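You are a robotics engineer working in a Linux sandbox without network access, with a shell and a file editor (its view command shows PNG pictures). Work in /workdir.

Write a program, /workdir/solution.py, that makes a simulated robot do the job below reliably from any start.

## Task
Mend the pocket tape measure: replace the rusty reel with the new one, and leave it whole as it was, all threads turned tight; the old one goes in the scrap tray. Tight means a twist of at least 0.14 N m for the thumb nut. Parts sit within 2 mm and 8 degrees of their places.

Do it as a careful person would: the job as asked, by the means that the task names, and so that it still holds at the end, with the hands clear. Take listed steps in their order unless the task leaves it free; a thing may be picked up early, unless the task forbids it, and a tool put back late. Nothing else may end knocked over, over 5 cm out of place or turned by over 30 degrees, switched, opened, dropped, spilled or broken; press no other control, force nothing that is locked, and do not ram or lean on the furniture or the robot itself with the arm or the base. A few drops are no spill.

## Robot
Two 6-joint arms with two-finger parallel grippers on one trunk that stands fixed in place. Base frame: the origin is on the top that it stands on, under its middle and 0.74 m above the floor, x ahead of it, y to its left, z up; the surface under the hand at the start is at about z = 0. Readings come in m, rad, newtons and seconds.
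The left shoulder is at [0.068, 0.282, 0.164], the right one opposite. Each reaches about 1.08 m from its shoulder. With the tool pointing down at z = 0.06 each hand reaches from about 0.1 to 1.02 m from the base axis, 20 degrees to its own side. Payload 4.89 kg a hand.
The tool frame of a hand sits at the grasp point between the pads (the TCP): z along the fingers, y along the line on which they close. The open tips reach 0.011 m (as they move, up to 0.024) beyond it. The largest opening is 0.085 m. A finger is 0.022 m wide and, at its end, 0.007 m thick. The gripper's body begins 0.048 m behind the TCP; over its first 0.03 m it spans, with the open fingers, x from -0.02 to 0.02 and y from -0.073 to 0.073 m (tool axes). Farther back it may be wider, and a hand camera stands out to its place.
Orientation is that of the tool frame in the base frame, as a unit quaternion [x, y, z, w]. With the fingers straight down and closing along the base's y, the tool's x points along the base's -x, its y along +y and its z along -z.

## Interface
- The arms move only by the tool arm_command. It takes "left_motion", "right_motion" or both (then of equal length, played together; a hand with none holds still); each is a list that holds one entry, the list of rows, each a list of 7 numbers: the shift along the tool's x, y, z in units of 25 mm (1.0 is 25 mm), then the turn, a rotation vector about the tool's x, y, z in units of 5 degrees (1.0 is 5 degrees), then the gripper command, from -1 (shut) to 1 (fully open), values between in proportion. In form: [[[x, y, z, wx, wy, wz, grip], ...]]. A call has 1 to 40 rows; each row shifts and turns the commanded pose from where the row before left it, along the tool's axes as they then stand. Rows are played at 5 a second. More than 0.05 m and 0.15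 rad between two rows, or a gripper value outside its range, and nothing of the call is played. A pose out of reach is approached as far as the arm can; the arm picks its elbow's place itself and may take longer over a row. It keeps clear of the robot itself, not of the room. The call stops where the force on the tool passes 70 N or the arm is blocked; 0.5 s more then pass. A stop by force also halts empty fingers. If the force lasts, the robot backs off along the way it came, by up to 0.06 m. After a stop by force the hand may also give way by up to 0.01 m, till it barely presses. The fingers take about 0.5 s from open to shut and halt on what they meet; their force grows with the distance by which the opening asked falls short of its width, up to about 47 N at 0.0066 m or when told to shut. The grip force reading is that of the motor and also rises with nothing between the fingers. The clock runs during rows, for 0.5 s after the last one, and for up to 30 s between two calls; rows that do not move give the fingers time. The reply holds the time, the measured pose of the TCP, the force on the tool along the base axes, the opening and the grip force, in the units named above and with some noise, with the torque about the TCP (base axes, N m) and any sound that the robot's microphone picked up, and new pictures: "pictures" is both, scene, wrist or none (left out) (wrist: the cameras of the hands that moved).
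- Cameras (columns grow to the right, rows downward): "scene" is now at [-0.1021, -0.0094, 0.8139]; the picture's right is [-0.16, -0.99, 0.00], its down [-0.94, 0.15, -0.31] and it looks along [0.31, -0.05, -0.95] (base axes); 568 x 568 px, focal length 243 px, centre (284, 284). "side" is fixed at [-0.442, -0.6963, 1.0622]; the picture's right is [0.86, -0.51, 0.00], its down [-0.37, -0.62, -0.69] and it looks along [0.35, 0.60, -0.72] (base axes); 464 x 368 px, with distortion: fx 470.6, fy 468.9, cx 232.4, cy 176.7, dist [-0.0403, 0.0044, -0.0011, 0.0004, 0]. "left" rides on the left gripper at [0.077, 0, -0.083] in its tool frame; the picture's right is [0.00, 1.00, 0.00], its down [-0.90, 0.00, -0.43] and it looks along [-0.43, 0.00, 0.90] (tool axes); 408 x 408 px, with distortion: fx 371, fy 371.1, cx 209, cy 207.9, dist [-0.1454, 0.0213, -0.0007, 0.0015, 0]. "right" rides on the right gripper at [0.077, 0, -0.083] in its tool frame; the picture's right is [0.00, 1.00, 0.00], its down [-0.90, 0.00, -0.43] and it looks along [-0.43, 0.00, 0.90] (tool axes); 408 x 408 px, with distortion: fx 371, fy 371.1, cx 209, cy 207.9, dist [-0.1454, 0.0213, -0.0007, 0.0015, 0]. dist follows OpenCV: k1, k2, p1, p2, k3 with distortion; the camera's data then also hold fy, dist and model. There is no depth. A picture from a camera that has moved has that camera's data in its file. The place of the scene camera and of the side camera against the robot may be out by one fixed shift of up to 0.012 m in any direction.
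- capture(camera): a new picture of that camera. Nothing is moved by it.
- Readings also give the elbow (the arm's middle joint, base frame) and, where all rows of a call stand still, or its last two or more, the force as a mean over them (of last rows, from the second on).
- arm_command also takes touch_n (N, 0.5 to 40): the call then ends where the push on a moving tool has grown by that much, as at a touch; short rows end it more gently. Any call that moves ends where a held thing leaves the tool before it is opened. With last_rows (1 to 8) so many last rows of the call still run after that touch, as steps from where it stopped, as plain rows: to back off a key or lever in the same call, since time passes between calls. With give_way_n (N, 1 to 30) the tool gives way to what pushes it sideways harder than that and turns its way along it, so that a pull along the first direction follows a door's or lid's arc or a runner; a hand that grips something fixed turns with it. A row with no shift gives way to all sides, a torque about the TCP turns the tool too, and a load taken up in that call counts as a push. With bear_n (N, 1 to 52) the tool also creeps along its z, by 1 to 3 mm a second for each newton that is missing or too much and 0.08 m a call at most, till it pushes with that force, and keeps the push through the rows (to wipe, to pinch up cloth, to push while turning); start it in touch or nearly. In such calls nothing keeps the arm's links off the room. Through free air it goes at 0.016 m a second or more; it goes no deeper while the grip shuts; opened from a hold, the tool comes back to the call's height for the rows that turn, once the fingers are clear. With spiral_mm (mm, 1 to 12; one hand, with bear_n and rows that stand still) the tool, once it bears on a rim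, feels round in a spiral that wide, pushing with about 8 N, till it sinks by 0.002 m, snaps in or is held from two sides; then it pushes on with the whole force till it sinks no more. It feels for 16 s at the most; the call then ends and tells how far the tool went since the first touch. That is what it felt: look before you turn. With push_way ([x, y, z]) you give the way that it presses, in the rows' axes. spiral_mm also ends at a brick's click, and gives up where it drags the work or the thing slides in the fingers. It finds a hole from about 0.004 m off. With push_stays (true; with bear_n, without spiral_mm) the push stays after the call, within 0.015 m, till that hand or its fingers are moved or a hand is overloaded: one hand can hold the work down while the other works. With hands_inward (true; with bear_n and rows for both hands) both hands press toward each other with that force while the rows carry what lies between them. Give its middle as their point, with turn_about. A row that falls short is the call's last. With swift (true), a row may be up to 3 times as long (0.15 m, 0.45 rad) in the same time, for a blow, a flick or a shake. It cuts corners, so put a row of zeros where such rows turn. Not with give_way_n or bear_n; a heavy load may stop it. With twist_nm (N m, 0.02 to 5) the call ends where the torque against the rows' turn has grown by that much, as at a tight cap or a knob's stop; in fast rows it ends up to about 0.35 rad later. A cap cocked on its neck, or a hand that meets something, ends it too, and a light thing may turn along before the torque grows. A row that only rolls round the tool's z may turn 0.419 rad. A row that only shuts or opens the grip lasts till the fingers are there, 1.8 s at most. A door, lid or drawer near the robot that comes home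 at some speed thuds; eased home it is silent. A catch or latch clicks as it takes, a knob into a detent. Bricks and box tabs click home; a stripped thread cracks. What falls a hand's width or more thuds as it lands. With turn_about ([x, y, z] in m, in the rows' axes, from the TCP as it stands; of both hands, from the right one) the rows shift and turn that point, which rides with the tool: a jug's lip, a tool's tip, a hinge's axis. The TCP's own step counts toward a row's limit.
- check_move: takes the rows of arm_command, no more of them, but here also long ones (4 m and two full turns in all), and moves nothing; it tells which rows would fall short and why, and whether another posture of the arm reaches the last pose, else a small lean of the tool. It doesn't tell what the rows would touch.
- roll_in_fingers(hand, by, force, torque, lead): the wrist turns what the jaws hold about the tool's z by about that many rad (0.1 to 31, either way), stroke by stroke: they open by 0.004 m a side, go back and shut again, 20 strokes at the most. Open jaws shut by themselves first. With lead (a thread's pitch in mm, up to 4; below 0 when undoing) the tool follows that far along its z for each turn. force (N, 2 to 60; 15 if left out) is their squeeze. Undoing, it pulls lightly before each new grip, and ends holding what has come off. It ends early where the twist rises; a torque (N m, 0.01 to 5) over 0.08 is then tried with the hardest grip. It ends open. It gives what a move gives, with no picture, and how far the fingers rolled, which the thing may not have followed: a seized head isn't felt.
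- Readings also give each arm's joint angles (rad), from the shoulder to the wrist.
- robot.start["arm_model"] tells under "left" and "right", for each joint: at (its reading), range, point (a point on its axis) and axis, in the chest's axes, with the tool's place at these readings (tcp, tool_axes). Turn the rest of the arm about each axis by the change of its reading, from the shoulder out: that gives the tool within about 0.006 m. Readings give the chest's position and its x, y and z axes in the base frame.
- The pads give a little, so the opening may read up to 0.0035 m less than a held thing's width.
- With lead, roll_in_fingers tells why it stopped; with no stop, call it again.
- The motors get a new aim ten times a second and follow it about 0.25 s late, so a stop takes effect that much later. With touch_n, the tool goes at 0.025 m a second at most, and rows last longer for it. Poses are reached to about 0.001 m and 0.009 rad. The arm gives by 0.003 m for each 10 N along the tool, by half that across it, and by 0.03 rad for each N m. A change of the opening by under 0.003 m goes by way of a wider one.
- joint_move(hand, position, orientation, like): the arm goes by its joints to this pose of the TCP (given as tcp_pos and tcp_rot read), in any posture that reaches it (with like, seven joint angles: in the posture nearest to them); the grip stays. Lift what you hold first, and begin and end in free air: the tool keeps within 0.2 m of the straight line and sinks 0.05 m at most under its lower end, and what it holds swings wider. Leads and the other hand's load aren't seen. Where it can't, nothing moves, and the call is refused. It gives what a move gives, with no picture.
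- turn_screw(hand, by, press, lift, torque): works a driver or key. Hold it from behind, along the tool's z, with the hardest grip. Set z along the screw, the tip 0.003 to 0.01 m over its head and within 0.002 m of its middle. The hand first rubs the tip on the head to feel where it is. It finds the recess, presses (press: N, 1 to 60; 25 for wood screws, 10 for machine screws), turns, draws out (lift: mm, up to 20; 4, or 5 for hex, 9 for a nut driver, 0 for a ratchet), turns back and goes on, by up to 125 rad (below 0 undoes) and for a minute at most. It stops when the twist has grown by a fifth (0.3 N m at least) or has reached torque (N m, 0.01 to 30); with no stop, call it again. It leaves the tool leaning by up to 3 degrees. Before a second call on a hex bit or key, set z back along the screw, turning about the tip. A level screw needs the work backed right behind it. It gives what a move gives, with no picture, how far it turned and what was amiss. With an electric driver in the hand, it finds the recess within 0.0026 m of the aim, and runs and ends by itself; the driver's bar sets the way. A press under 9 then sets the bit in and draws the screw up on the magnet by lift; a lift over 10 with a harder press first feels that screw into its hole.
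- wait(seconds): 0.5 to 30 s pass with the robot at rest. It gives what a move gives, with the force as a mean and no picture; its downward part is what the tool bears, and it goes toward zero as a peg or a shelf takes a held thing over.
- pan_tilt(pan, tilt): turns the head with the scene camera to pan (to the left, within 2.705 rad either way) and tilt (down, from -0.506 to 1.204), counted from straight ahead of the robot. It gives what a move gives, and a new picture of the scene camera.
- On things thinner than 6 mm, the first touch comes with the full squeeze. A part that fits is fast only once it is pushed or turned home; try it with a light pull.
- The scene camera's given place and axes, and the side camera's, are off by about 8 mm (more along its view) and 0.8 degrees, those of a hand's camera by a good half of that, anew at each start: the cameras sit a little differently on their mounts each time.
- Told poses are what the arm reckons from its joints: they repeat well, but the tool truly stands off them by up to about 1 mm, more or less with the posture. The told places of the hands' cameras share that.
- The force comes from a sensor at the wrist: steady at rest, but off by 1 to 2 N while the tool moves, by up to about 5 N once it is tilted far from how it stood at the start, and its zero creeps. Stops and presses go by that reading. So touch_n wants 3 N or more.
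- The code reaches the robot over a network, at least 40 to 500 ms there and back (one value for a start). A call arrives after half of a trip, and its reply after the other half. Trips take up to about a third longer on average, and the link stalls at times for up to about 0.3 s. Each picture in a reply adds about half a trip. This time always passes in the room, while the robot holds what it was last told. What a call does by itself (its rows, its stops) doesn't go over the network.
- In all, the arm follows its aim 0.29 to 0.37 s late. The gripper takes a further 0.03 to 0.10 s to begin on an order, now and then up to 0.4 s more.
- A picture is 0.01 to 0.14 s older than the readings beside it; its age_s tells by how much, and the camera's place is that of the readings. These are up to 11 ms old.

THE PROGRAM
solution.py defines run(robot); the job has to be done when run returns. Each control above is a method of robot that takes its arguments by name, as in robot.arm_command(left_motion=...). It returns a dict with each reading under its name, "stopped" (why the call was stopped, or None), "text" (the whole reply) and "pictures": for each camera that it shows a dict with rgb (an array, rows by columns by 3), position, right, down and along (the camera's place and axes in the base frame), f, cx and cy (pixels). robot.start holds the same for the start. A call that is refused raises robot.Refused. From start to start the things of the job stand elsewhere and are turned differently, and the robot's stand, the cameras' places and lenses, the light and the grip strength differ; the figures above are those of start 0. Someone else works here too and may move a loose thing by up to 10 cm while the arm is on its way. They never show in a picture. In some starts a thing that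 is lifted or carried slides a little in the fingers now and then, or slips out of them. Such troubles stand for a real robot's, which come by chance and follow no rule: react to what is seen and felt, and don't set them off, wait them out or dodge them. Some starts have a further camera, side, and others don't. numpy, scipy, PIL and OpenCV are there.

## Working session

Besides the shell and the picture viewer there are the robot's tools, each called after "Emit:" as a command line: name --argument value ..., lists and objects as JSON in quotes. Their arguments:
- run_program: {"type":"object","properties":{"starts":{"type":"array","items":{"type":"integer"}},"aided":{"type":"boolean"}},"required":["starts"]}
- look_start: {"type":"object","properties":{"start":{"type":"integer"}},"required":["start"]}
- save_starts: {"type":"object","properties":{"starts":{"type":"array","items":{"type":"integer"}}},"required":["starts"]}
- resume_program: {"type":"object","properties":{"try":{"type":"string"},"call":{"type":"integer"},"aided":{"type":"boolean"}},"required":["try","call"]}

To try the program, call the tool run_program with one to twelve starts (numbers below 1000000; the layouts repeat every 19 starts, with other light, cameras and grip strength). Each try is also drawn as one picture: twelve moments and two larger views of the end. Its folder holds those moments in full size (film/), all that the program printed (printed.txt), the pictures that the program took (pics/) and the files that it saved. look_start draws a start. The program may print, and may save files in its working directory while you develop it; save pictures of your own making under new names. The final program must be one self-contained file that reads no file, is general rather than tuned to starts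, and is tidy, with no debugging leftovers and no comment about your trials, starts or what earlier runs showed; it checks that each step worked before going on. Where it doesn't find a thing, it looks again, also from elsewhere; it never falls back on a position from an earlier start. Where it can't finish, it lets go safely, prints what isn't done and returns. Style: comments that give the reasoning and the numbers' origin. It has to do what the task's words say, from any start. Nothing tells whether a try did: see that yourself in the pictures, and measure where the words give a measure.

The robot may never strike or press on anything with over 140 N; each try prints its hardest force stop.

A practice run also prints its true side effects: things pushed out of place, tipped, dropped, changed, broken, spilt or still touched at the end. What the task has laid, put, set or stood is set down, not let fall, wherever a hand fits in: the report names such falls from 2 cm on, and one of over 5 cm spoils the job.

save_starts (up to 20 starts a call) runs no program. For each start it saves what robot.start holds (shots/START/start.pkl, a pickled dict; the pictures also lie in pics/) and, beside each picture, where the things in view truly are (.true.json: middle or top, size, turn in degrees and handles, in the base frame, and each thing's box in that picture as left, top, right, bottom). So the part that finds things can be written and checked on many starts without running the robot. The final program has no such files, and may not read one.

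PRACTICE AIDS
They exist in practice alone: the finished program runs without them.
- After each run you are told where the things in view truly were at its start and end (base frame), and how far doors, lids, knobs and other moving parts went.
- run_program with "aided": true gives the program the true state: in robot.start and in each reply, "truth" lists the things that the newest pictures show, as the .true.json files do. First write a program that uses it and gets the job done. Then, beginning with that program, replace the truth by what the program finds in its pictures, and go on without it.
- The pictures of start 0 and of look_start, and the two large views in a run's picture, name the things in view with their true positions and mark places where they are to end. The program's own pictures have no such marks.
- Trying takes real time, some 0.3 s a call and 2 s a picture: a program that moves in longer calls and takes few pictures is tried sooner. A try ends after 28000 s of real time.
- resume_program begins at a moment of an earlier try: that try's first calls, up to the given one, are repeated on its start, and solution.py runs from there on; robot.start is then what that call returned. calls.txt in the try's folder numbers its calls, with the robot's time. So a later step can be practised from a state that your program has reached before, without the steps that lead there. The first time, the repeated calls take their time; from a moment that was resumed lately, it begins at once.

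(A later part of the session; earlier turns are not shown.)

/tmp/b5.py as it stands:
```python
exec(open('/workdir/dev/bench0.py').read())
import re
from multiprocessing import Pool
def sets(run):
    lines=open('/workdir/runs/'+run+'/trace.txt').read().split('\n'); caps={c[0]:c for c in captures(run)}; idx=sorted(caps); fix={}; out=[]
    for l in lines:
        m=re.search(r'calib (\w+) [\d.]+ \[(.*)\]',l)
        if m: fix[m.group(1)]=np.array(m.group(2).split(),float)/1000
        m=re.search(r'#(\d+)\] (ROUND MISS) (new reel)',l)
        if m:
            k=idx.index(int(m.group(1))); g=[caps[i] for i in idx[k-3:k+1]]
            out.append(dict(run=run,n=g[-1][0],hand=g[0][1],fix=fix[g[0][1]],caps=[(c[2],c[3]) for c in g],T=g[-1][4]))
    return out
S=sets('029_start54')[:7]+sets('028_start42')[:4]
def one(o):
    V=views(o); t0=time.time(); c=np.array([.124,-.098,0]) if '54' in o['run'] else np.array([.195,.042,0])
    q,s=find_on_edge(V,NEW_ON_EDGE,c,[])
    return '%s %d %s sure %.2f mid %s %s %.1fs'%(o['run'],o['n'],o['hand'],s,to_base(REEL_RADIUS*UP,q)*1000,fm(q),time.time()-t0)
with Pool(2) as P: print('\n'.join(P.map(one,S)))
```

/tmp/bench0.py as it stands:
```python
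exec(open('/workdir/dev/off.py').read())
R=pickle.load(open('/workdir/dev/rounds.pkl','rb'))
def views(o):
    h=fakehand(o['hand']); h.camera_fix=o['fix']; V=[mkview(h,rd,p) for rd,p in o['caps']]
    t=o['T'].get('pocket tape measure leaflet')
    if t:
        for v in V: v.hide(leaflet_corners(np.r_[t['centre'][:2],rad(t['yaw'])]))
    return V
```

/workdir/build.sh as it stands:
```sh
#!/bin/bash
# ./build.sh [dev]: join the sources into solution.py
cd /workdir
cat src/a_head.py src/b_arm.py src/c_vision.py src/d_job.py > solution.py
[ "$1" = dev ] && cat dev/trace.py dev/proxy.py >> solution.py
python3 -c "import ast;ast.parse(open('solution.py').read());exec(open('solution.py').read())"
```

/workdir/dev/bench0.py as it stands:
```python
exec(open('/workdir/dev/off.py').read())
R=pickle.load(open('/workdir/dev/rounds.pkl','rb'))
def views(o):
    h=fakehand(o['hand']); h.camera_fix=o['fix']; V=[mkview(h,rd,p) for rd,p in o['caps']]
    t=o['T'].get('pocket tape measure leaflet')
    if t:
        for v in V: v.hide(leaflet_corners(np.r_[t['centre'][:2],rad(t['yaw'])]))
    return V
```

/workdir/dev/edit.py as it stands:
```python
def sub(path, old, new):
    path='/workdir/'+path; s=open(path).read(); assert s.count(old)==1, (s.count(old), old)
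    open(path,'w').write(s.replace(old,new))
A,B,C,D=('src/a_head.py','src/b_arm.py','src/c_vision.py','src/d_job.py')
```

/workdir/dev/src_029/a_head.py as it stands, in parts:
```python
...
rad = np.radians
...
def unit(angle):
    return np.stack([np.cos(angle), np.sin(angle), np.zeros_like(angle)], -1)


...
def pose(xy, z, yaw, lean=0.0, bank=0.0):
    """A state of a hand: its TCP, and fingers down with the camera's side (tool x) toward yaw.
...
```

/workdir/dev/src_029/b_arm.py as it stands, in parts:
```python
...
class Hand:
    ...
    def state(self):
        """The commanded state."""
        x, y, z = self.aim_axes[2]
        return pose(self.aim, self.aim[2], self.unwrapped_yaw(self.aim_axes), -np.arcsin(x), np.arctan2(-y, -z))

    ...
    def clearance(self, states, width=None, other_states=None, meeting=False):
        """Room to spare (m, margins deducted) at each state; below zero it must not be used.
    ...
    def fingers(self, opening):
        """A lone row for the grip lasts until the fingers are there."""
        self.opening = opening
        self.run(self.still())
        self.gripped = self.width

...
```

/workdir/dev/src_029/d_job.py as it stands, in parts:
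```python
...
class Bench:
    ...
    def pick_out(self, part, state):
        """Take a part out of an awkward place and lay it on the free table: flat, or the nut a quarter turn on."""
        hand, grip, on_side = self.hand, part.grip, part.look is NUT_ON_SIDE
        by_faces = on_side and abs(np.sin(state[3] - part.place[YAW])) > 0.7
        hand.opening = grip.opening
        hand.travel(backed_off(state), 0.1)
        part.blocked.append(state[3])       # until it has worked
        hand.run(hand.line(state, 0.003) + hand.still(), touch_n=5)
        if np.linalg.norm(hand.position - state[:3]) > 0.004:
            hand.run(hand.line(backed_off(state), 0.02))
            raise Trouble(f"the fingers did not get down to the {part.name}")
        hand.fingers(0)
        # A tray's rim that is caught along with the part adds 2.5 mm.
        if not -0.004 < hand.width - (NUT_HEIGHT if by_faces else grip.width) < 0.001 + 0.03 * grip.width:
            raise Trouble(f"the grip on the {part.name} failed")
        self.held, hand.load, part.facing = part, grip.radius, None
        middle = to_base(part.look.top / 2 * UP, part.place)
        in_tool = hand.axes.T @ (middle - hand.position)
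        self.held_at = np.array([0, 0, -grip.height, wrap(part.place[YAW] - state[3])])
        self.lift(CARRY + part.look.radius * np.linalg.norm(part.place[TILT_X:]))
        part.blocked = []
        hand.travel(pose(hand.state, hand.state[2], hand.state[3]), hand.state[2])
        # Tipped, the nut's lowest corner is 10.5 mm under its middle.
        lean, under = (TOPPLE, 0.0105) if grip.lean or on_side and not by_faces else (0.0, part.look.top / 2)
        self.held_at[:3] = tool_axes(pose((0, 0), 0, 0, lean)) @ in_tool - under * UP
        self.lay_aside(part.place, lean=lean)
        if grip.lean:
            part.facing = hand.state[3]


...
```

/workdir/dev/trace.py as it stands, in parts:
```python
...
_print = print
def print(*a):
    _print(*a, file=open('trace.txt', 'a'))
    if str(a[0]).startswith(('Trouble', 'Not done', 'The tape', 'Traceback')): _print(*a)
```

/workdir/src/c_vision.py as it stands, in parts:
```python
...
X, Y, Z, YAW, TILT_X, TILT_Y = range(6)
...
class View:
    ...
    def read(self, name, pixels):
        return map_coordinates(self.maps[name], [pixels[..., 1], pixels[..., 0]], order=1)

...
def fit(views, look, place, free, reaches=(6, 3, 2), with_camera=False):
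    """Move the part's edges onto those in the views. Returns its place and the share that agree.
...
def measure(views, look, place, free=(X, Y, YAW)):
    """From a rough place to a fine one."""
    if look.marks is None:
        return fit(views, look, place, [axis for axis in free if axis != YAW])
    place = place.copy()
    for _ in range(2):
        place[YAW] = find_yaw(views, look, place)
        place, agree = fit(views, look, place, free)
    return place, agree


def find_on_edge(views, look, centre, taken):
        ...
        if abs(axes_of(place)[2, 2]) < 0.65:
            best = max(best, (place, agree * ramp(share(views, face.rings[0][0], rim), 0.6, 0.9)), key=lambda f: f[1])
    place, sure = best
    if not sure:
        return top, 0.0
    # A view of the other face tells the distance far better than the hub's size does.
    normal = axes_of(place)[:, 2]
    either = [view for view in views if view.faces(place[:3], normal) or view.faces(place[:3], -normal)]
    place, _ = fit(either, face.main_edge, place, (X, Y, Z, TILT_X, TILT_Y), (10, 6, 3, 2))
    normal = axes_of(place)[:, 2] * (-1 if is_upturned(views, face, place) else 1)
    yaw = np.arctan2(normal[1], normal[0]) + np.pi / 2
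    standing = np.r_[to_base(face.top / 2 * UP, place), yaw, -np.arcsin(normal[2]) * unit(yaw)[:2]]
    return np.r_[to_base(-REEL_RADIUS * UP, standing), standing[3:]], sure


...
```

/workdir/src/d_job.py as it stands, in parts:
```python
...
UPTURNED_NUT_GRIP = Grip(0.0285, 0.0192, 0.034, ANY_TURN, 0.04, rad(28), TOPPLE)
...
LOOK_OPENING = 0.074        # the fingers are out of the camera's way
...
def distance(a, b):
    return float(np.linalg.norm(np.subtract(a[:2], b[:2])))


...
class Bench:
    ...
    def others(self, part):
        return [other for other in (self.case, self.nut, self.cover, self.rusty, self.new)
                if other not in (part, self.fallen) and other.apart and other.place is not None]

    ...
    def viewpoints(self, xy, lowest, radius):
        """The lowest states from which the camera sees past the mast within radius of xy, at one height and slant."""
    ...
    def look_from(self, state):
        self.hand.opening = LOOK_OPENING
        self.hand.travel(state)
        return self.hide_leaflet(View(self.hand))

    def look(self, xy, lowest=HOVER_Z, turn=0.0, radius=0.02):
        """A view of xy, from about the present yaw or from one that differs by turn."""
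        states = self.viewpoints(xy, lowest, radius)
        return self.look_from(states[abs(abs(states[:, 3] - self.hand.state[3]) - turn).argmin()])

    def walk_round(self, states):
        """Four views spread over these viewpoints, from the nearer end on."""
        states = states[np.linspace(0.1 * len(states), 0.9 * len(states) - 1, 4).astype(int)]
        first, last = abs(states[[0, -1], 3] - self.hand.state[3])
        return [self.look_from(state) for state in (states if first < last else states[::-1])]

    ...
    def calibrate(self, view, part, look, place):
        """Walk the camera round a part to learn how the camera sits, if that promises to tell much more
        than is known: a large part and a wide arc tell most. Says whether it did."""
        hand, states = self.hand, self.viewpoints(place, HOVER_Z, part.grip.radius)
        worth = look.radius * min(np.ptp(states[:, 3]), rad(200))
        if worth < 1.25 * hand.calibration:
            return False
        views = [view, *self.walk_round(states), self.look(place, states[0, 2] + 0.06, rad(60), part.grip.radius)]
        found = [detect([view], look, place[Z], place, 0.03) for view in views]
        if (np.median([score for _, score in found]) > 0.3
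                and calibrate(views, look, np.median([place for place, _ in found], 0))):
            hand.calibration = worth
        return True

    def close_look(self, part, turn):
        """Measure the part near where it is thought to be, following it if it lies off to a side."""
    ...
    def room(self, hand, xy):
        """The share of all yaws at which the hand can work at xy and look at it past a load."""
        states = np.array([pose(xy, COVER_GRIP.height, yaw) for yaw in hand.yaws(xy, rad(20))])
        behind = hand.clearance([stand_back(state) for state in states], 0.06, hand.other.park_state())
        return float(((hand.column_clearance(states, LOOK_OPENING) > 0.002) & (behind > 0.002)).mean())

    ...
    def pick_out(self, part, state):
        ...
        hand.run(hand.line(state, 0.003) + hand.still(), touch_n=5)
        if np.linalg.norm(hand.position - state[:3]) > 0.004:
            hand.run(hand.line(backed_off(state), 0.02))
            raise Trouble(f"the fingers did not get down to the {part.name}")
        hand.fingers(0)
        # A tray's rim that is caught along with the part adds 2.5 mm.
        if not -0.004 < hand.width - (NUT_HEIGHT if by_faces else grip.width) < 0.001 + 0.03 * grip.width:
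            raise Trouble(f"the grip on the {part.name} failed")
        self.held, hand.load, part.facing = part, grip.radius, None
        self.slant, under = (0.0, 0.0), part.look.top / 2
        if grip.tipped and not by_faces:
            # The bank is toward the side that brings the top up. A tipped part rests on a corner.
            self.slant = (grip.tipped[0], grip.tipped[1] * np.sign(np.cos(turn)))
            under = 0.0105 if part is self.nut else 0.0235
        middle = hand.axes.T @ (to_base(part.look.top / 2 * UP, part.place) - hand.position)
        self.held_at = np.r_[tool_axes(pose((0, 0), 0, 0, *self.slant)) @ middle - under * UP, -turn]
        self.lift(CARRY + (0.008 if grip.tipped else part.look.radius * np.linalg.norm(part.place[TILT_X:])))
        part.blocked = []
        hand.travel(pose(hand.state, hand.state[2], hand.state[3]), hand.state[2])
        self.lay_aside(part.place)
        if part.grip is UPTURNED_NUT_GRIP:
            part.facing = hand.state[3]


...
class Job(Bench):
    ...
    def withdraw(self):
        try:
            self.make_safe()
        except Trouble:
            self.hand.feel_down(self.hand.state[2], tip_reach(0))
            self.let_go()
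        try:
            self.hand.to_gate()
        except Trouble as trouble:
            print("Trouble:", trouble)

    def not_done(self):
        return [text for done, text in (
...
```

```bash
cd /workdir; python3 - <<'E'
exec(open('/workdir/dev/edit.py').read())
sub(D,"""        views = [view, *self.walk_round(states), self.look(place, states[0, 2] + 0.06, rad(60), part.grip.radius)]
""","""        views = [view, *self.walk_round(states)]
        # A view from higher up tells the camera's slant, and from off to a side its turn about the fingers.
        high = min(self.viewpoints(place, states[0, 2] + 0.06, part.grip.radius),
                   key=lambda state: abs(abs(state[3] - hand.state[3]) - rad(60)))
        aside = np.array([pose(high[:3] + by * unit(high[3] + np.pi / 2), *high[2:]) for by in (0.05, -0.05, 0)])
        views.append(self.look_from(aside[np.argmax(hand.clearance(aside, LOOK_OPENING) > 0.004)]))
""")
sub(C,"""    place, _ = fit(either, face.main_edge, place, (X, Y, Z, TILT_X, TILT_Y), (10, 6, 3, 2))
""","""    place, _ = fit(either or views, face.main_edge, place, (X, Y, Z, TILT_X, TILT_Y), (10, 6, 3, 2))
""")
E
time python3 dev/bench_round.py; time python3 /tmp/b5.py; cat runs/030_start1/trace.txt runs/030_start8/trace.txt | cut -c1-220
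```

```text
start26 396 thumb d116 z35 t29 | ag0.49 t46 e[-34 114 -34] | ag0.00 t0 e[-33 105 -30] 17.4s
start30 561 thumb d131 z6 t180 | ag0.87 t9 e[0 0 0] | ag0.06 t0 e[  2 -12   0] 2.2s
start42 255 new r d41 z18 t90 | ag0.00 t0 e[ 2 -4 -9] 1.5s
start42 290 new r d32 z18 t90 | ag0.00 t0 e[  1 -18   7] 1.4s
start42 376 new r d30 z18 t90 | ag0.00 t0 e[  1 -16   3] 1.4s
start45 176 rusty d77 z9 t180 | ag1.00 t2 e[ 2  5 -2] 1.1s
start45 184 rusty d9 z9 t180 | ag0.96 t1 e[ 3  5 -2] 1.2s
029_start54 303 left sure 0.98 mid [158.4 -95.4  29.4] (155.3 -95.2 7.1 y-93.4 t0.5 7.9) 2.8s
029_start54 311 left sure 1.00 mid [158.5 -95.6  29.2] (155.2 -95.4 6.9 y-92.5 t0.4 8.2) 3.0s
029_start54 346 right sure 1.00 mid [158.3 -95.5  28.9] (155.0 -95.3 6.7 y-93.4 t0.5 8.5) 3.0s
029_start54 354 right sure 1.00 mid [158.3 -95.4  29.2] (155.0 -95.2 6.9 y-93.5 t0.5 8.2) 3.2s
029_start54 389 left sure 0.96 mid [158.5 -95.6  29.1] (155.3 -95.5 6.8 y-92.8 t0.4 8.3) 2.0s
029_start54 397 left sure 0.96 mid [158.5 -95.7  29.2] (155.3 -95.5 6.9 y-92.4 t0.3 8.2) 2.7s
029_start54 409 left sure 1.00 mid [158.4 -95.7  29.6] (155.2 -95.5 7.3 y-93.3 t0.5 8.2) 2.0s
028_start42 255 left sure 1.00 mid [222.8  67.8  22.7] (222.6 67.2 0.2 y162.7 t-1.5 0.5) 3.1s
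028_start42 263 left sure 1.00 mid [222.5  67.7  23.2] (222.4 67.2 0.7 y163.6 t-1.4 0.4) 3.2s
028_start42 298 right sure 1.00 mid [224.3  66.6  22.3] (224.0 65.7 -0.2 y162.2 t-2.3 0.7) 2.6s
028_start42 306 right sure 1.00 mid [224.   66.7  22.1] (223.8 65.9 -0.3 y162.2 t-1.9 0.6) 2.9s
[21 #11] leaflet (411.4 71.9 0.0 y-94.5) err(-2.6 11.9 0.0 y-0.5) [' err(-0.4 2.1 0.', ' err(-1.5 1.6 0.', ' err(-2.7 2.7 0.']
[47 #23] calib right 0.096 [-1.8  1.1  3.5  2.4  2.9  0. ] 0.98
[49 #25] see tape measure CLOSED_CASE (131.0 107.2 0.0 y-144.8) 0.99  err(-0.0 0.5 0.0 y0.2)
[65 #33] round new reel NEW_REEL (250.7 218.3 -0.8 y101.2) tilt 0 1.00 true [0.253, 0.226, 0.009] 102.0 0
[65 #33] askew way (array([252. , 226.8,  26.2]), array([81.3, 35.3,  0.1])) free 0.98
[97 #40] held False (17.0 -0.3 -34.4 y19.9) 0.09 fit  err(-7.0 -8.9 7.6 y-59.8) tilt83
[104 #43] let go new reel (4.9 -145.6 0.5 y-160.2) F [ 0.1 -1.2  0.7] case 0.99  err(-0.0 0.5 0.0 y0.2)
[122 #53] round new reel NEW_ON_EDGE (11.4 -145.8 0.3 y-77.5) tilt 1 0.88 true [0.012, -0.148, 0.031] -77.0 90
[122 #53] askew way (array([  12.8, -145.5,   57.6]), array([282.5,   0. ,  -1.4])) free 0.85
[143 #60] held False (0.3 -20.0 -52.2 y0.0) 0.00 fit  err(1.1 -6.3 7.7 y-38.4) tilt124
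[151 #63] let go new reel (5.5 -145.2 0.7 y-59.9) F [-0.3  0.   0.9] case 0.99  err(-0.0 0.5 0.0 y0.2)
[154 #65] after recover (0.0, np.float64(-0.6108652381980153)) [0.019, -0.143, 0.027] 135
[168 #73] round new reel UPTURNED_REEL (10.1 -145.1 -0.4 y-5.2) tilt 0 1.00 true [0.018, -0.143, 0.009] -5.0 180
[168 #73] askew way (array([  20.9, -139.1,   26.8]), array([390.1,  34.7,   0.5])) free 0.99
[200 #82] held False (16.5 -0.2 -38.0 y-35.3) 0.07 fit  err(1.5 -6.6 9.3 y34.9) tilt97
[207 #85] let go new reel (5.2 -144.7 0.2 y-20.2) F [1.3 1.3 0.5] case 0.99  err(-0.0 0.5 0.0 y0.2)
[210 #87] after recover (np.float64(-0.8377580409572782), 0.0) [0.003, -0.148, 0.031] 90
[224 #95] round new reel NEW_ON_EDGE (1.8 -145.1 0.3 y-76.4) tilt 1 0.89 true [0.003, -0.147, 0.031] -76.0 90
[224 #95] askew way (array([   3.1, -144.8,   57.7]), array([283.6,   0. ,  -1.3])) free 0.87
[247 #102] held False (0.1 -20.5 -52.0 y0.0) 0.00 fit  err(3.2 -5.1 12.4 y-37.0) tilt124
[253 #105] let go new reel (5.0 -144.8 4.3 y-60.0) F [-0.7  0.1  1.2] case 0.99  err(-0.0 0.5 0.0 y0.2)
[256 #107] after recover (0.0, np.float64(-0.6108652381980153)) [0.016, -0.144, 0.027] 138
[271 #115] round new reel UPTURNED_REEL (8.5 -144.9 -0.4 y-6.9) tilt 0 1.00 true [0.017, -0.143, 0.009] -7.0 180
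[271 #115] askew way (array([  19.5, -139.2,   26.7]), array([388.2,  34.8,   0.2])) free 0.99
[303 #124] held False (16.6 0.5 -38.1 y-35.1) 0.08 fit  err(1.5 -4.7 9.0 y31.1) tilt97
[310 #127] let go new reel (5.5 -144.8 0.3 y-19.8) F [1.3 1.3 0.2] case 0.99  err(-0.0 0.5 0.0 y0.2)
[313 #129] after recover (np.float64(-0.8377580409572782), 0.0) [0.0, -0.137, 0.03] 90
[327 #137] round new reel NEW_ON_EDGE (0.1 -138.0 -0.7 y103.7) tilt 1 0.88 true [0.0, -0.137, 0.03] -76.0 90
[327 #137] askew way (array([   1.5, -137.6,   56.6]), array([283.7,   0. ,  -1.4])) free 0.86
[353 #144] held False (-0.3 19.6 -52.5 y-180.0) 0.00 fit  err(4.2 1.3 3.2 y-115.1) tilt54
[361 #147] let go new reel (4.9 -145.2 -1.1 y-75.0) F [-0.1 -0.7  1.3] case 0.99  err(-0.0 0.5 0.0 y0.2)
[364 #149] after recover (0.0, np.float64(-0.6108652381980153)) [0.021, -0.141, 0.009] 0
[378 #157] round new reel NEW_REEL (12.8 -141.2 -0.5 y28.0) tilt 1 0.97 true [0.021, -0.141, 0.009] 29.0 0
[378 #157] after recover () [0.021, -0.141, 0.009] 0
[397 #165] round new reel NEW_REEL (12.5 -140.9 -0.5 y28.2) tilt 2 0.96 true [0.021, -0.141, 0.009] 29.0 0
[397 #165] askew way (array([  25.5, -143. ,   26.8]), array([354. ,  36.3,   1.3])) free 0.95
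[431 #174] held False (17.0 -0.1 -38.6 y34.2) 0.10 fit  err(2.7 6.6 9.1 y-46.0) tilt84
[438 #177] let go new reel (5.2 -145.2 -0.2 y34.3) F [0.9 1.6 0. ] case 0.99  err(-0.0 0.5 0.0 y0.2)
[455 #187] round new reel NEW_ON_EDGE (2.0 -153.1 -0.3 y-90.2) tilt 1 0.84 true [0.003, -0.155, 0.03] 90.0 90
[455 #187] askew way (array([   3.5, -153.1,   57. ]), array([89.8,  0. ,  1.4])) free 0.83
[485 #196] held False (0.6 -20.1 -52.6 y-180.0) 0.00 fit  err(3.8 -6.6 4.0 y113.9) tilt126
[493 #199] let go new reel (-10.3 -160.6 -0.6 y105.0) F [ 0.2 -0.3  1.4] case 0.99  err(-0.0 0.5 0.0 y0.2)
[496 #201] after recover (0.0, np.float64(0.6108652381980153)) [0.004, -0.152, 0.009] 180
[512 #209] round new reel UPTURNED_REEL (-3.5 -154.9 -0.6 y0.2) tilt 1 0.35 true [0.004, -0.152, 0.009] 0.0 180
[512 #209] askew way (array([   6.8, -148.2,   26.8]), array([395.9,  34.5,   1.1])) free 0.99
[547 #219] held False (16.3 0.0 -37.2 y-35.6) 0.09 fit  err(1.5 -6.2 8.9 y35.3) tilt98
[554 #222] let go new reel (-10.6 -160.2 0.5 y-20.6) F [1.6 1.  0.2] case 0.99  err(-0.0 0.5 0.0 y0.2)
[557 #224] after recover (np.float64(-0.8377580409572782), 0.0) [-0.016, -0.152, 0.03] 90
[571 #232] round new reel NEW_ON_EDGE (-16.9 -152.9 -0.9 y104.2) tilt 2 0.83 true [-0.016, -0.152, 0.03] -76.0 90
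[571 #232] askew way (array([ -15.4, -152.5,   56.5]), array([104.2,   0. ,   1.5])) free 0.86
Trouble: the right hand lost its load at [-0.  -0.1]
[594 #238] make safe [  -8.6 -127.4   96.1] [ 1.3 -0.4  0.8] w0.0 stopped in row 16 (right hand): the held thing left the tool; the commanded pose is now the measured one
[627 #255] round new reel UPTURNED_REEL (-61.3 -60.9 -0.2 y140.1) tilt 1 1.00 true [-0.069, -0.059, 0.009] 139.0 180
[627 #255] askew way (array([-72.7, -66.7,  26.7]), array([204.5,  35.4,  -0.9])) free 0.68
[651 #262] held False (16.2 0.3 -37.8 y-64.5) 0.00 fit  err(1.7 3.7 7.7 y21.5) tilt97
Trouble: the right hand lost its load at [ 0.  -0.2]
[654 #263] make safe [   4.  -151.6   77.7] [0.3 0.5 0.5] w0.0 stopped in row 4 (right hand): the held thing left the tool; the commanded pose is now the measured one
[692 #280] round new reel UPTURNED_REEL (-50.1 -205.8 -0.8 y-150.7) tilt 1 0.51 true [-0.055, -0.213, 0.009] -150.0 180
[692 #280] askew way None free 0.78
[692 #280] use left
Trouble: no room to take the new reel
[733 #291] ROUND MISS new reel UPTURNED_REEL (-50.1 -205.8 -0.8 y-150.7) tilt 1 0.37 true [-0.055, -0.213, 0.009] -150.0 180
[769 #299] ROUND MISS new reel UPTURNED_REEL (-50.1 -205.8 -0.8 y-150.7) tilt 1 0.54 true [-0.055, -0.213, 0.009] -150.0 180
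[809 #309] ROUND MISS new reel UPTURNED_REEL (-85.3 -204.6 0.0 y0.0) tilt 0 0.00 true [-0.055, -0.213, 0.009] -150.0 180
[845 #319] ROUND MISS new reel UPTURNED_REEL (-224.9 -187.8 0.0 y0.0) tilt 0 0.08 true [-0.055, -0.213, 0.009] -150.0 180
[904 #339] ROUND MISS new reel UPTURNED_REEL (-63.8 -136.8 0.0 y0.0) tilt 0 0.05 true [-0.055, -0.213, 0.009] -150.0 180
[944 #349] ROUND MISS new reel UPTURNED_REEL (-51.7 -99.8 0.0 y0.0) tilt 0 0.00 true [-0.055, -0.213, 0.009] -150.0 180
[944 #349] use right
[1001 #368] ROUND MISS new reel UPTURNED_REEL (-74.9 250.3 0.0 y0.0) tilt 0 0.06 true [-0.055, -0.213, 0.009] -150.0 180
[1027 #376] round new reel UPTURNED_REEL (-49.9 -205.8 -0.8 y-150.5) tilt 1 0.56 true [-0.055, -0.213, 0.009] -150.0 180
[1027 #376] askew way None free 0.77
[1027 #376] use left
Trouble: no room to take the new reel
[1073 #387] ROUND MISS new reel UPTURNED_REEL (-49.9 -205.8 -0.8 y-150.5) tilt 1 0.68 true [-0.055, -0.213, 0.009] -150.0 180
[1107 #395] ROUND MISS new reel UPTURNED_REEL (-49.9 -205.8 -0.8 y-150.5) tilt 1 0.36 true [-0.055, -0.213, 0.009] -150.0 180
[1147 #405] ROUND MISS new reel UPTURNED_REEL (-85.6 -204.3 0.0 y0.0) tilt 0 0.00 true [-0.055, -0.213, 0.009] -150.0 180
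[1183 #415] ROUND MISS new reel UPTURNED_REEL (-224.2 -186.7 0.0 y0.0) tilt 0 0.06 true [-0.055, -0.213, 0.009] -150.0 180
[1242 #435] ROUND MISS new reel UPTURNED_REEL (-64.8 -139.5 0.0 y0.0) tilt 0 0.00 true [-0.055, -0.213, 0.009] -150.0 180
[1284 #445] ROUND MISS new reel UPTURNED_REEL (-52.2 -102.4 0.0 y0.0) tilt 0 0.00 true [-0.055, -0.213, 0.009] -150.0 180
[1284 #445] use right
[1351 #464] round new reel UPTURNED_REEL (-50.2 -206.0 -0.5 y-151.1) tilt 0 1.00 true [-0.055, -0.213, 0.009] -150.0 180
[1351 #464] askew way None free 0.77
[1351 #464] use left
Trouble: no room to take the new reel
[1392 #475] ROUND MISS new reel UPTURNED_REEL (-50.2 -206.0 -0.5 y-151.1) tilt 0 0.33 true [-0.055, -0.213, 0.009] -150.0 180
[1429 #483] ROUND MISS new reel UPTURNED_REEL (-50.2 -206.0 -0.5 y-151.1) tilt 0 0.34 true [-0.055, -0.213, 0.009] -150.0 180
[1469 #493] ROUND MISS new reel UPTURNED_REEL (-84.7 -205.4 0.0 y0.0) tilt 0 0.00 true [-0.055, -0.213, 0.009] -150.0 180
[1503 #503] ROUND MISS new reel UPTURNED_REEL (-225.2 -186.4 0.0 y0.0) tilt 0 0.05 true [-0.055, -0.213, 0.009] -150.0 180
[1564 #523] ROUND MISS new reel UPTURNED_REEL (-63.7 -137.8 0.0 y0.0) tilt 0 0.07 true [-0.055, -0.213, 0.009] -150.0 180
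[1606 #533] ROUND MISS new reel UPTURNED_REEL (-51.7 -100.8 0.0 y0.0) tilt 0 0.00 true [-0.055, -0.213, 0.009] -150.0 180
[1606 #533] use right
[1674 #552] ROUND MISS new reel UPTURNED_REEL (-76.0 251.4 0.0 y0.0) tilt 0 0.29 true [-0.055, -0.213, 0.009] -150.0 180
[1700 #560] round new reel UPTURNED_REEL (-50.0 -205.7 -0.5 y-150.7) tilt 1 0.56 true [-0.055, -0.213, 0.009] -150.0 180
[1700 #560] askew way None free 0.78
[1700 #560] use left
Trouble: no room to take the new reel
[1744 #571] ROUND MISS new reel UPTURNED_REEL (-50.0 -205.7 -0.5 y-150.7) tilt 1 0.52 true [-0.055, -0.213, 0.009] -150.0 180
[1780 #579] ROUND MISS new reel UPTURNED_REEL (-50.0 -205.7 -0.5 y-150.7) tilt 1 0.61 true [-0.055, -0.213, 0.009] -150.0 180
[1820 #589] ROUND MISS new reel UPTURNED_REEL (-85.5 -204.7 0.0 y0.0) tilt 0 0.00 true [-0.055, -0.213, 0.009] -150.0 180
Traceback (most recent call last):
  File "solution.py", line 2081, in run
    try: _run(PROXY)
         ~~~~^^^^^^^
  File "solution.py", line 2058, in run
    if wrong: settle(8)
              ~~~~~~^^^
  File "solution.py", line 2043, in settle
    job.recover(job.fallen)
    ~~~~~~~~~~~^^^^^^^^^^^^
  File "solution.py", line 1567, in recover
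    self.locate(part)
    ~~~~~~~~~~~^^^^^^
  File "solution.py", line 1180, in locate
    if self.look_round(part) if part is self.fallen else self.close_look(part, rad(70) if wrong else 0.0):
       ~~~~~~~~~~~~~~~^^^^^^
  File "solution.py", line 1982, in g
    r = f(self, *a, **k)
  File "solution.py", line 1155, in look_round
    place, sure, look = max([(*find_askew(self.views, look, part.place, alike(look)), look)
                               ~~~~~~~~~~^^^^^^^^^^^^^^^^^^^^^^^^^^^^^^^^^^^^^^^^^^^
  File "solution.py", line 819, in find_askew
    return find_on_edge(views, look, centre, taken)
  File "solution.py", line 809, in find_on_edge
    place, _ = fit(either, face.main_edge, place, (X, Y, Z, TILT_X, TILT_Y), (10, 6, 3, 2))
               ~~~^^^^^^^^^^^^^^^^^^^^^^^^^^^^^^^^^^^^^^^^^^^^^^^^^^^^^^^^^^^^^^^^^^^^^^^^^
  File "solution.py", line 1988, in fit
    r = _fit(views, look, place, *a, **k); _fits.append((LOOKS.get(id(look)), r)); return r
  File "solution.py", line 745, in fit
    values = np.r_[place, views[0].hand.camera_fix]
                          ~~~~~^^^
IndexError: list index out of range

[19 #11] leaflet (428.5 -52.0 0.0 y-90.0) err(2.5 1.0 0.0 y-1.0) [' err(-0.3 -1.8 -', ' err(3.2 -2.6 0.', ' err(-0.1 1.4 0.']
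[42 #23] calib right 0.096 [ 0.   2.5  6.5 -6.1  2.4 -1.8] 0.97
[44 #25] see tape measure CLOSED_CASE (250.8 78.1 0.0 y-91.5) 1.00  err(-0.3 -0.2 0.0 y0.5)
[54 #33] round new reel NEW_REEL (92.4 271.5 3.5 y-101.8) tilt 1 0.52 true [0.088, 0.265, 0.013] -102.0 0
[54 #33] askew way (array([ 80.1, 268.1,  30.5]), array([192.4,  35.6,  -1.3])) free 0.23
Trouble: the fingers did not get down to the new reel
[70 #36] make safe [ 40.4 257.9  88.5] [0.7 0.5 0.4] w62.0 None
[82 #46] round new reel NEW_REEL (92.3 271.5 3.6 y-101.6) tilt 1 1.00 true [0.088, 0.265, 0.013] -102.0 0
[82 #46] askew way (array([ 91.1, 267.2,  37.4]), array([253.4,   0.8,  -0.1])) free 0.24
[105 #53] held True (-3.5 -0.2 -34.3 y5.1) 0.75 fit  err(-0.7 -0.9 -0.3 y0.1) tilt1
[111 #56] let go new reel (244.6 319.5 -0.1 y-99.9) F [ 0.6 -0.5  1.2] case 1.00  err(-0.3 -0.2 0.0 y0.5)
[113 #58] after recover () [0.241, 0.313, 0.009] 0
[128 #66] round new reel NEW_REEL (244.5 320.5 -0.8 y-99.6) tilt 2 0.46 true [0.241, 0.313, 0.009] -100.0 0
[128 #66] askew way (array([238.5, 308.9,  26.9]), array([239.5,  36.1,  -1.5])) free 0.98
[156 #73] held False (16.5 0.3 -38.2 y20.9) 0.07 fit  err(-4.4 9.8 7.2 y-59.3) tilt84
[162 #76] let go new reel (245.1 319.5 -0.2 y65.6) F [0.4 0.7 0.8] case 1.00  err(-0.3 -0.2 0.0 y0.5)
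[178 #86] round new reel NEW_ON_EDGE (239.8 313.1 0.3 y158.2) tilt 1 0.70 true [0.239, 0.314, 0.031] 158.0 90
[178 #86] askew way (array([240.3, 314.5,  57.6]), array([158.2,   0. ,   1.5])) free 0.91
Trouble: the new reel slipped out
[194 #90] make safe [240.5 315.  100.1] [0.3 0.6 0.1] w0.0 None
[208 #99] round new reel NEW_ON_EDGE (234.8 312.4 -0.4 y-24.4) tilt 2 0.94 true [0.232, 0.314, 0.03] 155.0 90
[208 #99] askew way (array([235.8, 314.6,  57. ]), array([335.6,   0. ,  -2.4])) free 0.83
[227 #106] held False (0.2 20.4 -52.6 y0.0) 0.00 fit  err(-2.8 5.7 8.1 y149.7) tilt125
[234 #109] let go new reel (244.7 320.9 -0.5 y-29.8) F [0.5 0.2 1.5] case 1.00  err(-0.3 -0.2 0.0 y0.5)
[236 #111] after recover (0.0, np.float64(0.6108652381980153)) [0.237, 0.313, 0.027] 137
[249 #119] round new reel UPTURNED_REEL (243.3 317.3 -0.7 y-162.1) tilt 1 0.41 true [0.237, 0.312, 0.009] -162.0 180
[249 #119] askew way (array([238.4, 305.3,  26.2]), array([248. ,  36. ,   0.1])) free 0.99
[276 #126] held False (16.4 0.2 -38.2 y-50.1) 0.15 fit  err(3.1 -2.9 9.0 y15.3) tilt96
[282 #129] let go new reel (245.5 320.3 -0.4 y-5.3) F [1.  0.1 2. ] case 1.00  err(-0.3 -0.2 0.0 y0.5)
[285 #131] after recover (np.float64(-0.8377580409572782), 0.0) [0.243, 0.318, 0.031] 90
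[298 #139] round new reel NEW_ON_EDGE (240.6 320.3 -0.3 y135.6) tilt 2 0.80 true [0.243, 0.318, 0.031] -45.0 90
[298 #139] askew way (array([242. , 321.7,  57. ]), array([315.6,   0. ,  -2. ])) free 0.92
[320 #146] held False (0.4 19.8 -53.4 y-180.0) 0.00 fit  err(-2.7 -6.5 13.6 y-147.0) tilt58
[326 #149] let go new reel (245.1 320.0 6.3 y150.0) F [0.5 0.1 1.8] case 1.00  err(-0.3 -0.2 0.0 y0.5)
[328 #151] after recover (0.0, np.float64(-0.6108652381980153)) [0.247, 0.308, 0.027] 42
[341 #159] round new reel NEW_REEL (249.8 318.5 -0.6 y-73.5) tilt 2 1.00 true [0.249, 0.31, 0.009] -73.0 0
[341 #159] after recover () [0.249, 0.31, 0.009] 0
The tape: fallen None 0
real	6m28.278s
user	11m44.227s
sys	0m12.476s

real	0m19.719s
user	0m31.833s
sys	0m1.194s
```

```bash
cd /workdir; python3 - <<'E'
exec(open('/workdir/dev/edit.py').read())
sub(D,"""        for _ in range(2):
            self.views = self.walk_round(self.viewpoints(part.place, 0.11, part.grip.radius))
""","""        # Views from several sides only agree once it is known how the camera sits.
        for other in self.others(part):
            if not self.hand.calibration and distance(other.place, part.place) > 0.06 and self.room(self.hand, other.place):
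                self.close_look(other, 0.0)
        for _ in range(2):
            self.views = self.walk_round(self.viewpoints(part.place, 0.11, part.grip.radius))
""")
sub(D,"""        self.held, hand.load, part.facing = part, grip.radius, None
        self.slant, under = (0.0, 0.0), part.look.top / 2
        if grip.tipped and not by_faces:
            # The bank is toward the side that brings the top up. A tipped part rests on a corner.
            self.slant = (grip.tipped[0], grip.tipped[1] * np.sign(np.cos(turn)))
            under = 0.0105 if part is self.nut else 0.0235
""","""        facing = part.place[YAW] - np.pi / 2 if part.facing is None else part.facing
        self.held, hand.load, part.facing = part, grip.radius, None
        self.slant, under = (0.0, 0.0), part.look.top / 2
        if grip.tipped and not by_faces:
            # The bank is toward the side that brings the top up. A tipped part rests on a corner.
            self.slant = (grip.tipped[0], grip.tipped[1] * np.sign(np.sin(state[3] - facing)))
            under = 0.0105 if part is self.nut else 0.0235
""")
sub(D,"""        if part.grip is UPTURNED_NUT_GRIP:
            part.facing = hand.state[3]
""","""        if grip.lean:
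            part.facing = hand.state[3]
""")
sub(D,"""        except Trouble as trouble:
            print("Trouble:", trouble)
            troubles.append(str(trouble))
""","""        except Exception as trouble:    # whatever it was, the next step begins with a safe hand and a new look
            print("Trouble:", trouble)
            troubles.append(str(trouble))
""")
sub('dev/trace.py',"""    _print(*a, file=open('trace.txt', 'a'))
""","""    if len(a) > 1 and isinstance(a[1], Exception) and not isinstance(a[1], Trouble): a = a + ('BUG', traceback.format_exc())
    _print(*a, file=open('trace.txt', 'a'))
""")
E
./build.sh dev
```

```text
(no output)
```

Emit:
run_program --starts '[54,61,62,63,64,65,66,67,68,69,70,71]'

```text
start 54: the program ran to its end; ended at 1003 s after 560 calls; force stops 0; side effects: none; picture: runs/031_start54/film.png
truly, at the start (base frame, m): tape measure case middle [0.109, -0.023, 0.017], turned -39.0 degrees; new reel middle [0.042, 0.148, 0.013], turned -82.0 degrees; tape measure cover middle [0.109, -0.023, 0.018], turned -39.0 degrees; thumb nut middle [0.108, -0.022, 0.031], turned -39.0 degrees; scrap tray top [0.056, -0.229, 0.004], turned -118.0 degrees; pocket tape measure leaflet middle [0.331, 0.039, 0.133], turned -96.0 degrees
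truly, at the end (base frame, m): tape measure case middle [0.108, -0.022, 0.017], turned -40.0 degrees; new reel middle [0.11, -0.029, 0.012], turned -40.0 degrees; tape measure cover middle [0.108, -0.022, 0.018], turned -39.0 degrees; thumb nut middle [0.107, -0.021, 0.031], turned -63.0 degrees; rusty reel middle [0.062, -0.227, 0.013], turned 77.0 degrees; scrap tray top [0.056, -0.229, 0.004], turned -118.0 degrees; pocket tape measure leaflet middle [0.331, 0.039, 0.133], turned -96.0 degrees; scrap tray middle [0.056, -0.229, 0.013], turned -118.0 degrees
Trouble: the new reel slid in the fingers
The tape measure is mended.

start 61: the program ran to its end; ended at 887 s after 411 calls; force stops 0; side effects: none; picture: runs/031_start61/film.png
truly, at the start (base frame, m): tape measure case middle [0.199, 0.024, 0.017], turned -74.0 degrees; new reel middle [0.234, 0.156, 0.009], turned -34.0 degrees; tape measure cover middle [0.199, 0.024, 0.018], turned -74.0 degrees; thumb nut middle [0.198, 0.025, 0.031], turned -74.0 degrees; scrap tray top [0.068, -0.188, 0.004], turned -103.0 degrees; pocket tape measure leaflet middle [0.411, 0.066, 0.133], turned -87.0 degrees
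truly, at the end (base frame, m): tape measure case middle [0.2, 0.026, 0.017], turned -75.0 degrees; new reel middle [0.198, 0.019, 0.012], turned -76.0 degrees; tape measure cover middle [0.2, 0.026, 0.018], turned -75.0 degrees; thumb nut middle [0.2, 0.028, 0.031], turned 128.0 degrees; rusty reel middle [0.073, -0.182, 0.013], turned 49.0 degrees; scrap tray top [0.068, -0.188, 0.004], turned -103.0 degrees; pocket tape measure leaflet middle [0.411, 0.066, 0.133], turned -87.0 degrees; refill tray middle [0.096, 0.255, 0.006], turned -109.0 degrees
The tape measure is mended.

start 62: the program ran to its end; ended at 826 s after 470 calls; force stops 0; side effects: none; picture: runs/031_start62/film.png
truly, at the start (base frame, m): tape measure case middle [0.136, 0.026, 0.017], turned -75.0 degrees; new reel middle [0.206, 0.122, 0.009], turned -30.0 degrees; tape measure cover middle [0.136, 0.026, 0.018], turned -75.0 degrees; thumb nut middle [0.136, 0.027, 0.031], turned -75.0 degrees; rusty reel middle [0.135, 0.019, 0.012], turned -75.0 degrees; scrap tray top [0.108, -0.17, 0.004], turned -80.0 degrees; pocket tape measure leaflet middle [0.406, 0.002, 0.133], turned -101.0 degrees
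truly, at the end (base frame, m): tape measure case middle [0.136, 0.027, 0.017], turned -77.0 degrees; new reel middle [0.134, 0.02, 0.012], turned -74.0 degrees; tape measure cover middle [0.136, 0.027, 0.018], turned -76.0 degrees; thumb nut middle [0.135, 0.028, 0.031], turned -99.0 degrees; rusty reel middle [0.112, -0.16, 0.013], turned 82.0 degrees; scrap tray top [0.108, -0.17, 0.004], turned -80.0 degrees; pocket tape measure leaflet middle [0.406, 0.002, 0.133], turned -101.0 degrees; scrap tray middle [0.108, -0.17, 0.013], turned -80.0 degrees
Trouble: the new reel slid in the fingers
Trouble: the fingers did not get down to the cover
The tape measure is mended.

start 63: the program ran to its end; ended at 911 s after 489 calls; force stops 0; side effects: none; picture: runs/031_start63/film.png
truly, at the start (base frame, m): tape measure case middle [0.24, 0.034, 0.017], turned -69.0 degrees; new reel middle [0.225, 0.133, 0.009], turned 30.0 degrees; tape measure cover middle [0.24, 0.034, 0.018], turned -69.0 degrees; thumb nut middle [0.239, 0.035, 0.031], turned -69.0 degrees; scrap tray top [0.091, -0.149, 0.004], turned -116.0 degrees; pocket tape measure leaflet middle [0.427, 0.079, 0.133], turned -97.0 degrees
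truly, at the end (base frame, m): tape measure case middle [0.254, 0.034, 0.017], turned -70.0 degrees; new reel middle [0.253, 0.027, 0.012], turned -69.0 degrees; tape measure cover middle [0.254, 0.034, 0.018], turned -70.0 degrees; thumb nut middle [0.253, 0.036, 0.031], turned -112.0 degrees; rusty reel middle [0.088, -0.144, 0.013], turned 167.0 degrees; scrap tray top [0.091, -0.149, 0.004], turned -116.0 degrees; scrap tray middle [0.091, -0.149, 0.013], turned -116.0 degrees; pocket tape measure leaflet middle [0.427, 0.079, 0.133], turned -97.0 degrees
Trouble: the new reel slid in the fingers
The tape measure is mended.

start 64: the program ran to its end; ended at 683 s after 362 calls; force stops 0; side effects: none; picture: runs/031_start64/film.png
truly, at the start (base frame, m): tape measure case middle [0.05, 0.126, 0.017], turned -85.0 degrees; new reel middle [0.172, 0.068, 0.009], turned -151.0 degrees; tape measure cover middle [0.05, 0.126, 0.018], turned -85.0 degrees; thumb nut middle [0.05, 0.127, 0.031], turned -85.0 degrees
truly, at the end (base frame, m): tape measure case middle [0.058, 0.128, 0.017], turned -88.0 degrees; new reel middle [0.055, 0.122, 0.012], turned -89.0 degrees; tape measure cover middle [0.058, 0.128, 0.018], turned -88.0 degrees; thumb nut middle [0.058, 0.129, 0.031], turned 159.0 degrees; rusty reel middle [0.119, -0.13, 0.013], turned -41.0 degrees; scrap tray top [0.114, -0.127, 0.004], turned -104.0 degrees; pocket tape measure leaflet middle [0.372, 0.12, 0.133], turned -89.0 degrees; refill tray middle [0.045, 0.284, 0.006], turned -77.0 degrees
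The tape measure is mended.

start 65: the program ran to its end; ended at 987 s after 434 calls; force stops 0; side effects: none; picture: runs/031_start65/film.png
truly, at the start (base frame, m): tape measure case middle [0.251, 0.077, 0.017], turned -92.0 degrees; new reel middle [0.088, 0.264, 0.013], turned -102.0 degrees; tape measure cover middle [0.251, 0.077, 0.018], turned -92.0 degrees; thumb nut middle [0.251, 0.078, 0.031], turned -92.0 degrees; rusty reel middle [0.248, 0.07, 0.012], turned -92.0 degrees; scrap tray top [0.132, 0.01, 0.004], turned 92.0 degrees; pocket tape measure leaflet middle [0.426, -0.053, 0.133], turned -89.0 degrees; scrap tray middle [0.132, 0.01, 0.013], turned 92.0 degrees; refill tray middle [0.116, 0.244, 0.006], turned -108.0 degrees
truly, at the end (base frame, m): tape measure case middle [0.257, 0.077, 0.017], turned -96.0 degrees; new reel middle [0.253, 0.07, 0.012], turned -96.0 degrees; tape measure cover middle [0.257, 0.077, 0.018], turned -96.0 degrees; thumb nut middle [0.257, 0.078, 0.031], turned 152.0 degrees; rusty reel middle [0.119, 0.011, 0.013], turned -167.0 degrees; scrap tray top [0.13, 0.009, 0.004], turned 91.0 degrees; pocket tape measure leaflet middle [0.426, -0.053, 0.133], turned -89.0 degrees; scrap tray middle [0.13, 0.009, 0.013], turned 91.0 degrees
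Trouble: the right hand lost its load at [0.2 0. ]
Trouble: the rusty reel slipped out
Trouble: the fingers did not get down to the new reel
Trouble: the new reel stuck 9 mm over its seat
The tape measure is mended.

start 66: the program ran to its end; ended at 777 s after 473 calls; force stops 0; side effects: none; picture: runs/031_start66/film.png
truly, at the start (base frame, m): tape measure case middle [0.185, -0.008, 0.017], turned -136.0 degrees; new reel middle [0.235, 0.107, 0.009], turned -138.0 degrees; tape measure cover middle [0.185, -0.008, 0.018], turned -136.0 degrees; thumb nut middle [0.186, -0.008, 0.031], turned -136.0 degrees; scrap tray top [0.177, -0.176, 0.004], turned -64.0 degrees; pocket tape measure leaflet middle [0.436, 0.001, 0.133], turned -93.0 degrees
truly, at the end (base frame, m): tape measure case middle [0.187, 0.005, 0.017], turned -137.0 degrees; new reel middle [0.18, 0.003, 0.012], turned -137.0 degrees; tape measure cover middle [0.187, 0.005, 0.018], turned -137.0 degrees; thumb nut middle [0.187, 0.006, 0.031], turned 61.0 degrees; rusty reel middle [0.174, -0.18, 0.013], turned -111.0 degrees; scrap tray top [0.177, -0.176, 0.004], turned -64.0 degrees; pocket tape measure leaflet middle [0.436, 0.001, 0.133], turned -93.0 degrees; scrap tray middle [0.177, -0.176, 0.013], turned -64.0 degrees
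Trouble: the right hand lost its load at [0.1 0.1]
Trouble: the rusty reel slipped out
The tape measure is mended.

start 67: the program ran to its end; ended at 735 s after 354 calls; force stops 0; side effects: none; picture: runs/031_start67/film.png
truly, at the start (base frame, m): tape measure case middle [0.146, 0.025, 0.017], turned -122.0 degrees; new reel middle [0.246, -0.016, 0.009], turned -144.0 degrees; tape measure cover middle [0.146, 0.025, 0.018], turned -122.0 degrees; thumb nut middle [0.146, 0.026, 0.031], turned -122.0 degrees; scrap tray top [0.078, -0.17, 0.004], turned -120.0 degrees; pocket tape measure leaflet middle [0.419, 0.063, 0.133], turned -86.0 degrees
truly, at the end (base frame, m): tape measure case middle [0.158, 0.02, 0.017], turned -124.0 degrees; new reel middle [0.152, 0.016, 0.012], turned -125.0 degrees; tape measure cover middle [0.158, 0.02, 0.018], turned -124.0 degrees; thumb nut middle [0.159, 0.021, 0.031], turned 123.0 degrees; rusty reel middle [0.079, -0.175, 0.013], turned -72.0 degrees; scrap tray top [0.078, -0.17, 0.004], turned -120.0 degrees; pocket tape measure leaflet middle [0.419, 0.063, 0.133], turned -86.0 degrees; scrap tray middle [0.078, -0.17, 0.013], turned -120.0 degrees
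The tape measure is mended.

start 68: the program ran to its end; ended at 984 s after 538 calls; force stops 0; side effects: none; picture: runs/031_start68/film.png
truly, at the start (base frame, m): tape measure case middle [0.244, 0.129, 0.017], turned -137.0 degrees; new reel middle [0.179, 0.346, 0.009], turned 49.0 degrees; tape measure cover middle [0.244, 0.129, 0.018], turned -137.0 degrees; thumb nut middle [0.245, 0.129, 0.031], turned -137.0 degrees; rusty reel middle [0.238, 0.126, 0.012], turned -137.0 degrees; scrap tray top [0.08, -0.194, 0.004], turned -101.0 degrees; pocket tape measure leaflet middle [0.428, -0.089, 0.133], turned -83.0 degrees; refill tray middle [0.072, 0.192, 0.006], turned -100.0 degrees
truly, at the end (base frame, m): tape measure case middle [0.243, 0.128, 0.017], turned -137.0 degrees; new reel middle [0.236, 0.126, 0.012], turned -137.0 degrees; tape measure cover middle [0.243, 0.128, 0.018], turned -137.0 degrees; thumb nut middle [0.244, 0.129, 0.031], turned -160.0 degrees; rusty reel middle [0.082, -0.185, 0.013], turned 109.0 degrees; scrap tray top [0.08, -0.194, 0.004], turned -101.0 degrees; pocket tape measure leaflet middle [0.428, -0.089, 0.133], turned -83.0 degrees; scrap tray middle [0.08, -0.194, 0.013], turned -101.0 degrees
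Trouble: the new reel slipped out
Trouble: the new reel slid in the fingers
The tape measure is mended.

start 69: the program ran to its end; ended at 615 s after 376 calls; force stops 0; side effects: none; picture: runs/031_start69/film.png
truly, at the start (base frame, m): tape measure case middle [0.14, 0.042, 0.017], turned -94.0 degrees; new reel middle [0.253, 0.023, 0.009], turned -66.0 degrees; tape measure cover middle [0.14, 0.042, 0.018], turned -94.0 degrees; thumb nut middle [0.141, 0.043, 0.031], turned -94.0 degrees; scrap tray top [0.129, -0.146, 0.004], turned -74.0 degrees; pocket tape measure leaflet middle [0.419, 0.152, 0.133], turned -86.0 degrees
truly, at the end (base frame, m): tape measure case middle [0.141, 0.036, 0.017], turned -94.0 degrees; new reel middle [0.137, 0.03, 0.012], turned -95.0 degrees; tape measure cover middle [0.141, 0.036, 0.018], turned -94.0 degrees; thumb nut middle [0.141, 0.037, 0.031], turned 108.0 degrees; rusty reel middle [0.136, -0.149, 0.013], turned -40.0 degrees; scrap tray top [0.129, -0.146, 0.004], turned -74.0 degrees; pocket tape measure leaflet middle [0.419, 0.152, 0.133], turned -86.0 degrees; refill tray middle [0.102, 0.239, 0.006], turned -122.0 degrees
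The tape measure is mended.

start 70: the program ran to its end; ended at 964 s after 528 calls; force stops 0; side effects: none; picture: runs/031_start70/film.png
truly, at the start (base frame, m): tape measure case middle [0.007, 0.107, 0.017], turned -39.0 degrees; new reel middle [0.171, 0.177, 0.009], turned 84.0 degrees; tape measure cover middle [0.007, 0.107, 0.018], turned -39.0 degrees; thumb nut middle [0.006, 0.108, 0.031], turned -39.0 degrees; scrap tray top [0.044, -0.139, 0.004], turned -89.0 degrees; pocket tape measure leaflet middle [0.367, 0.089, 0.133], turned -105.0 degrees
truly, at the end (base frame, m): tape measure case middle [0.008, 0.107, 0.017], turned -39.0 degrees; new reel middle [0.011, 0.1, 0.012], turned -39.0 degrees; tape measure cover middle [0.008, 0.107, 0.018], turned -39.0 degrees; thumb nut middle [0.007, 0.108, 0.031], turned -107.0 degrees; rusty reel middle [0.039, -0.138, 0.013], turned 168.0 degrees; scrap tray top [0.044, -0.139, 0.004], turned -89.0 degrees; pocket tape measure leaflet middle [0.367, 0.089, 0.133], turned -105.0 degrees; refill tray middle [0.04, 0.25, 0.006], turned -108.0 degrees
Trouble: no clear way for the right hand
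The tape measure is mended.

start 71: the program ran to its end; ended at 709 s after 421 calls; force stops 0; side effects: none; picture: runs/031_start71/film.png
truly, at the start (base frame, m): tape measure case middle [0.224, 0.129, 0.017], turned -122.0 degrees; new reel middle [0.234, -0.015, 0.009], turned -161.0 degrees; tape measure cover middle [0.224, 0.129, 0.018], turned -122.0 degrees; thumb nut middle [0.225, 0.13, 0.031], turned -122.0 degrees; scrap tray top [0.142, -0.169, 0.004], turned -121.0 degrees; pocket tape measure leaflet middle [0.421, 0.034, 0.133], turned -92.0 degrees
truly, at the end (base frame, m): tape measure case middle [0.223, 0.136, 0.017], turned -126.0 degrees; new reel middle [0.217, 0.133, 0.012], turned -123.0 degrees; tape measure cover middle [0.223, 0.136, 0.018], turned -125.0 degrees; thumb nut middle [0.223, 0.137, 0.031], turned 78.0 degrees; rusty reel middle [0.144, -0.174, 0.013], turned -59.0 degrees; scrap tray top [0.142, -0.169, 0.004], turned -121.0 degrees; pocket tape measure leaflet middle [0.421, 0.034, 0.133], turned -92.0 degrees; scrap tray middle [0.142, -0.169, 0.013], turned -121.0 degrees
Trouble: the cover slid in the fingers
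Trouble: the cover slid in the fingers
The tape measure is mended.
```

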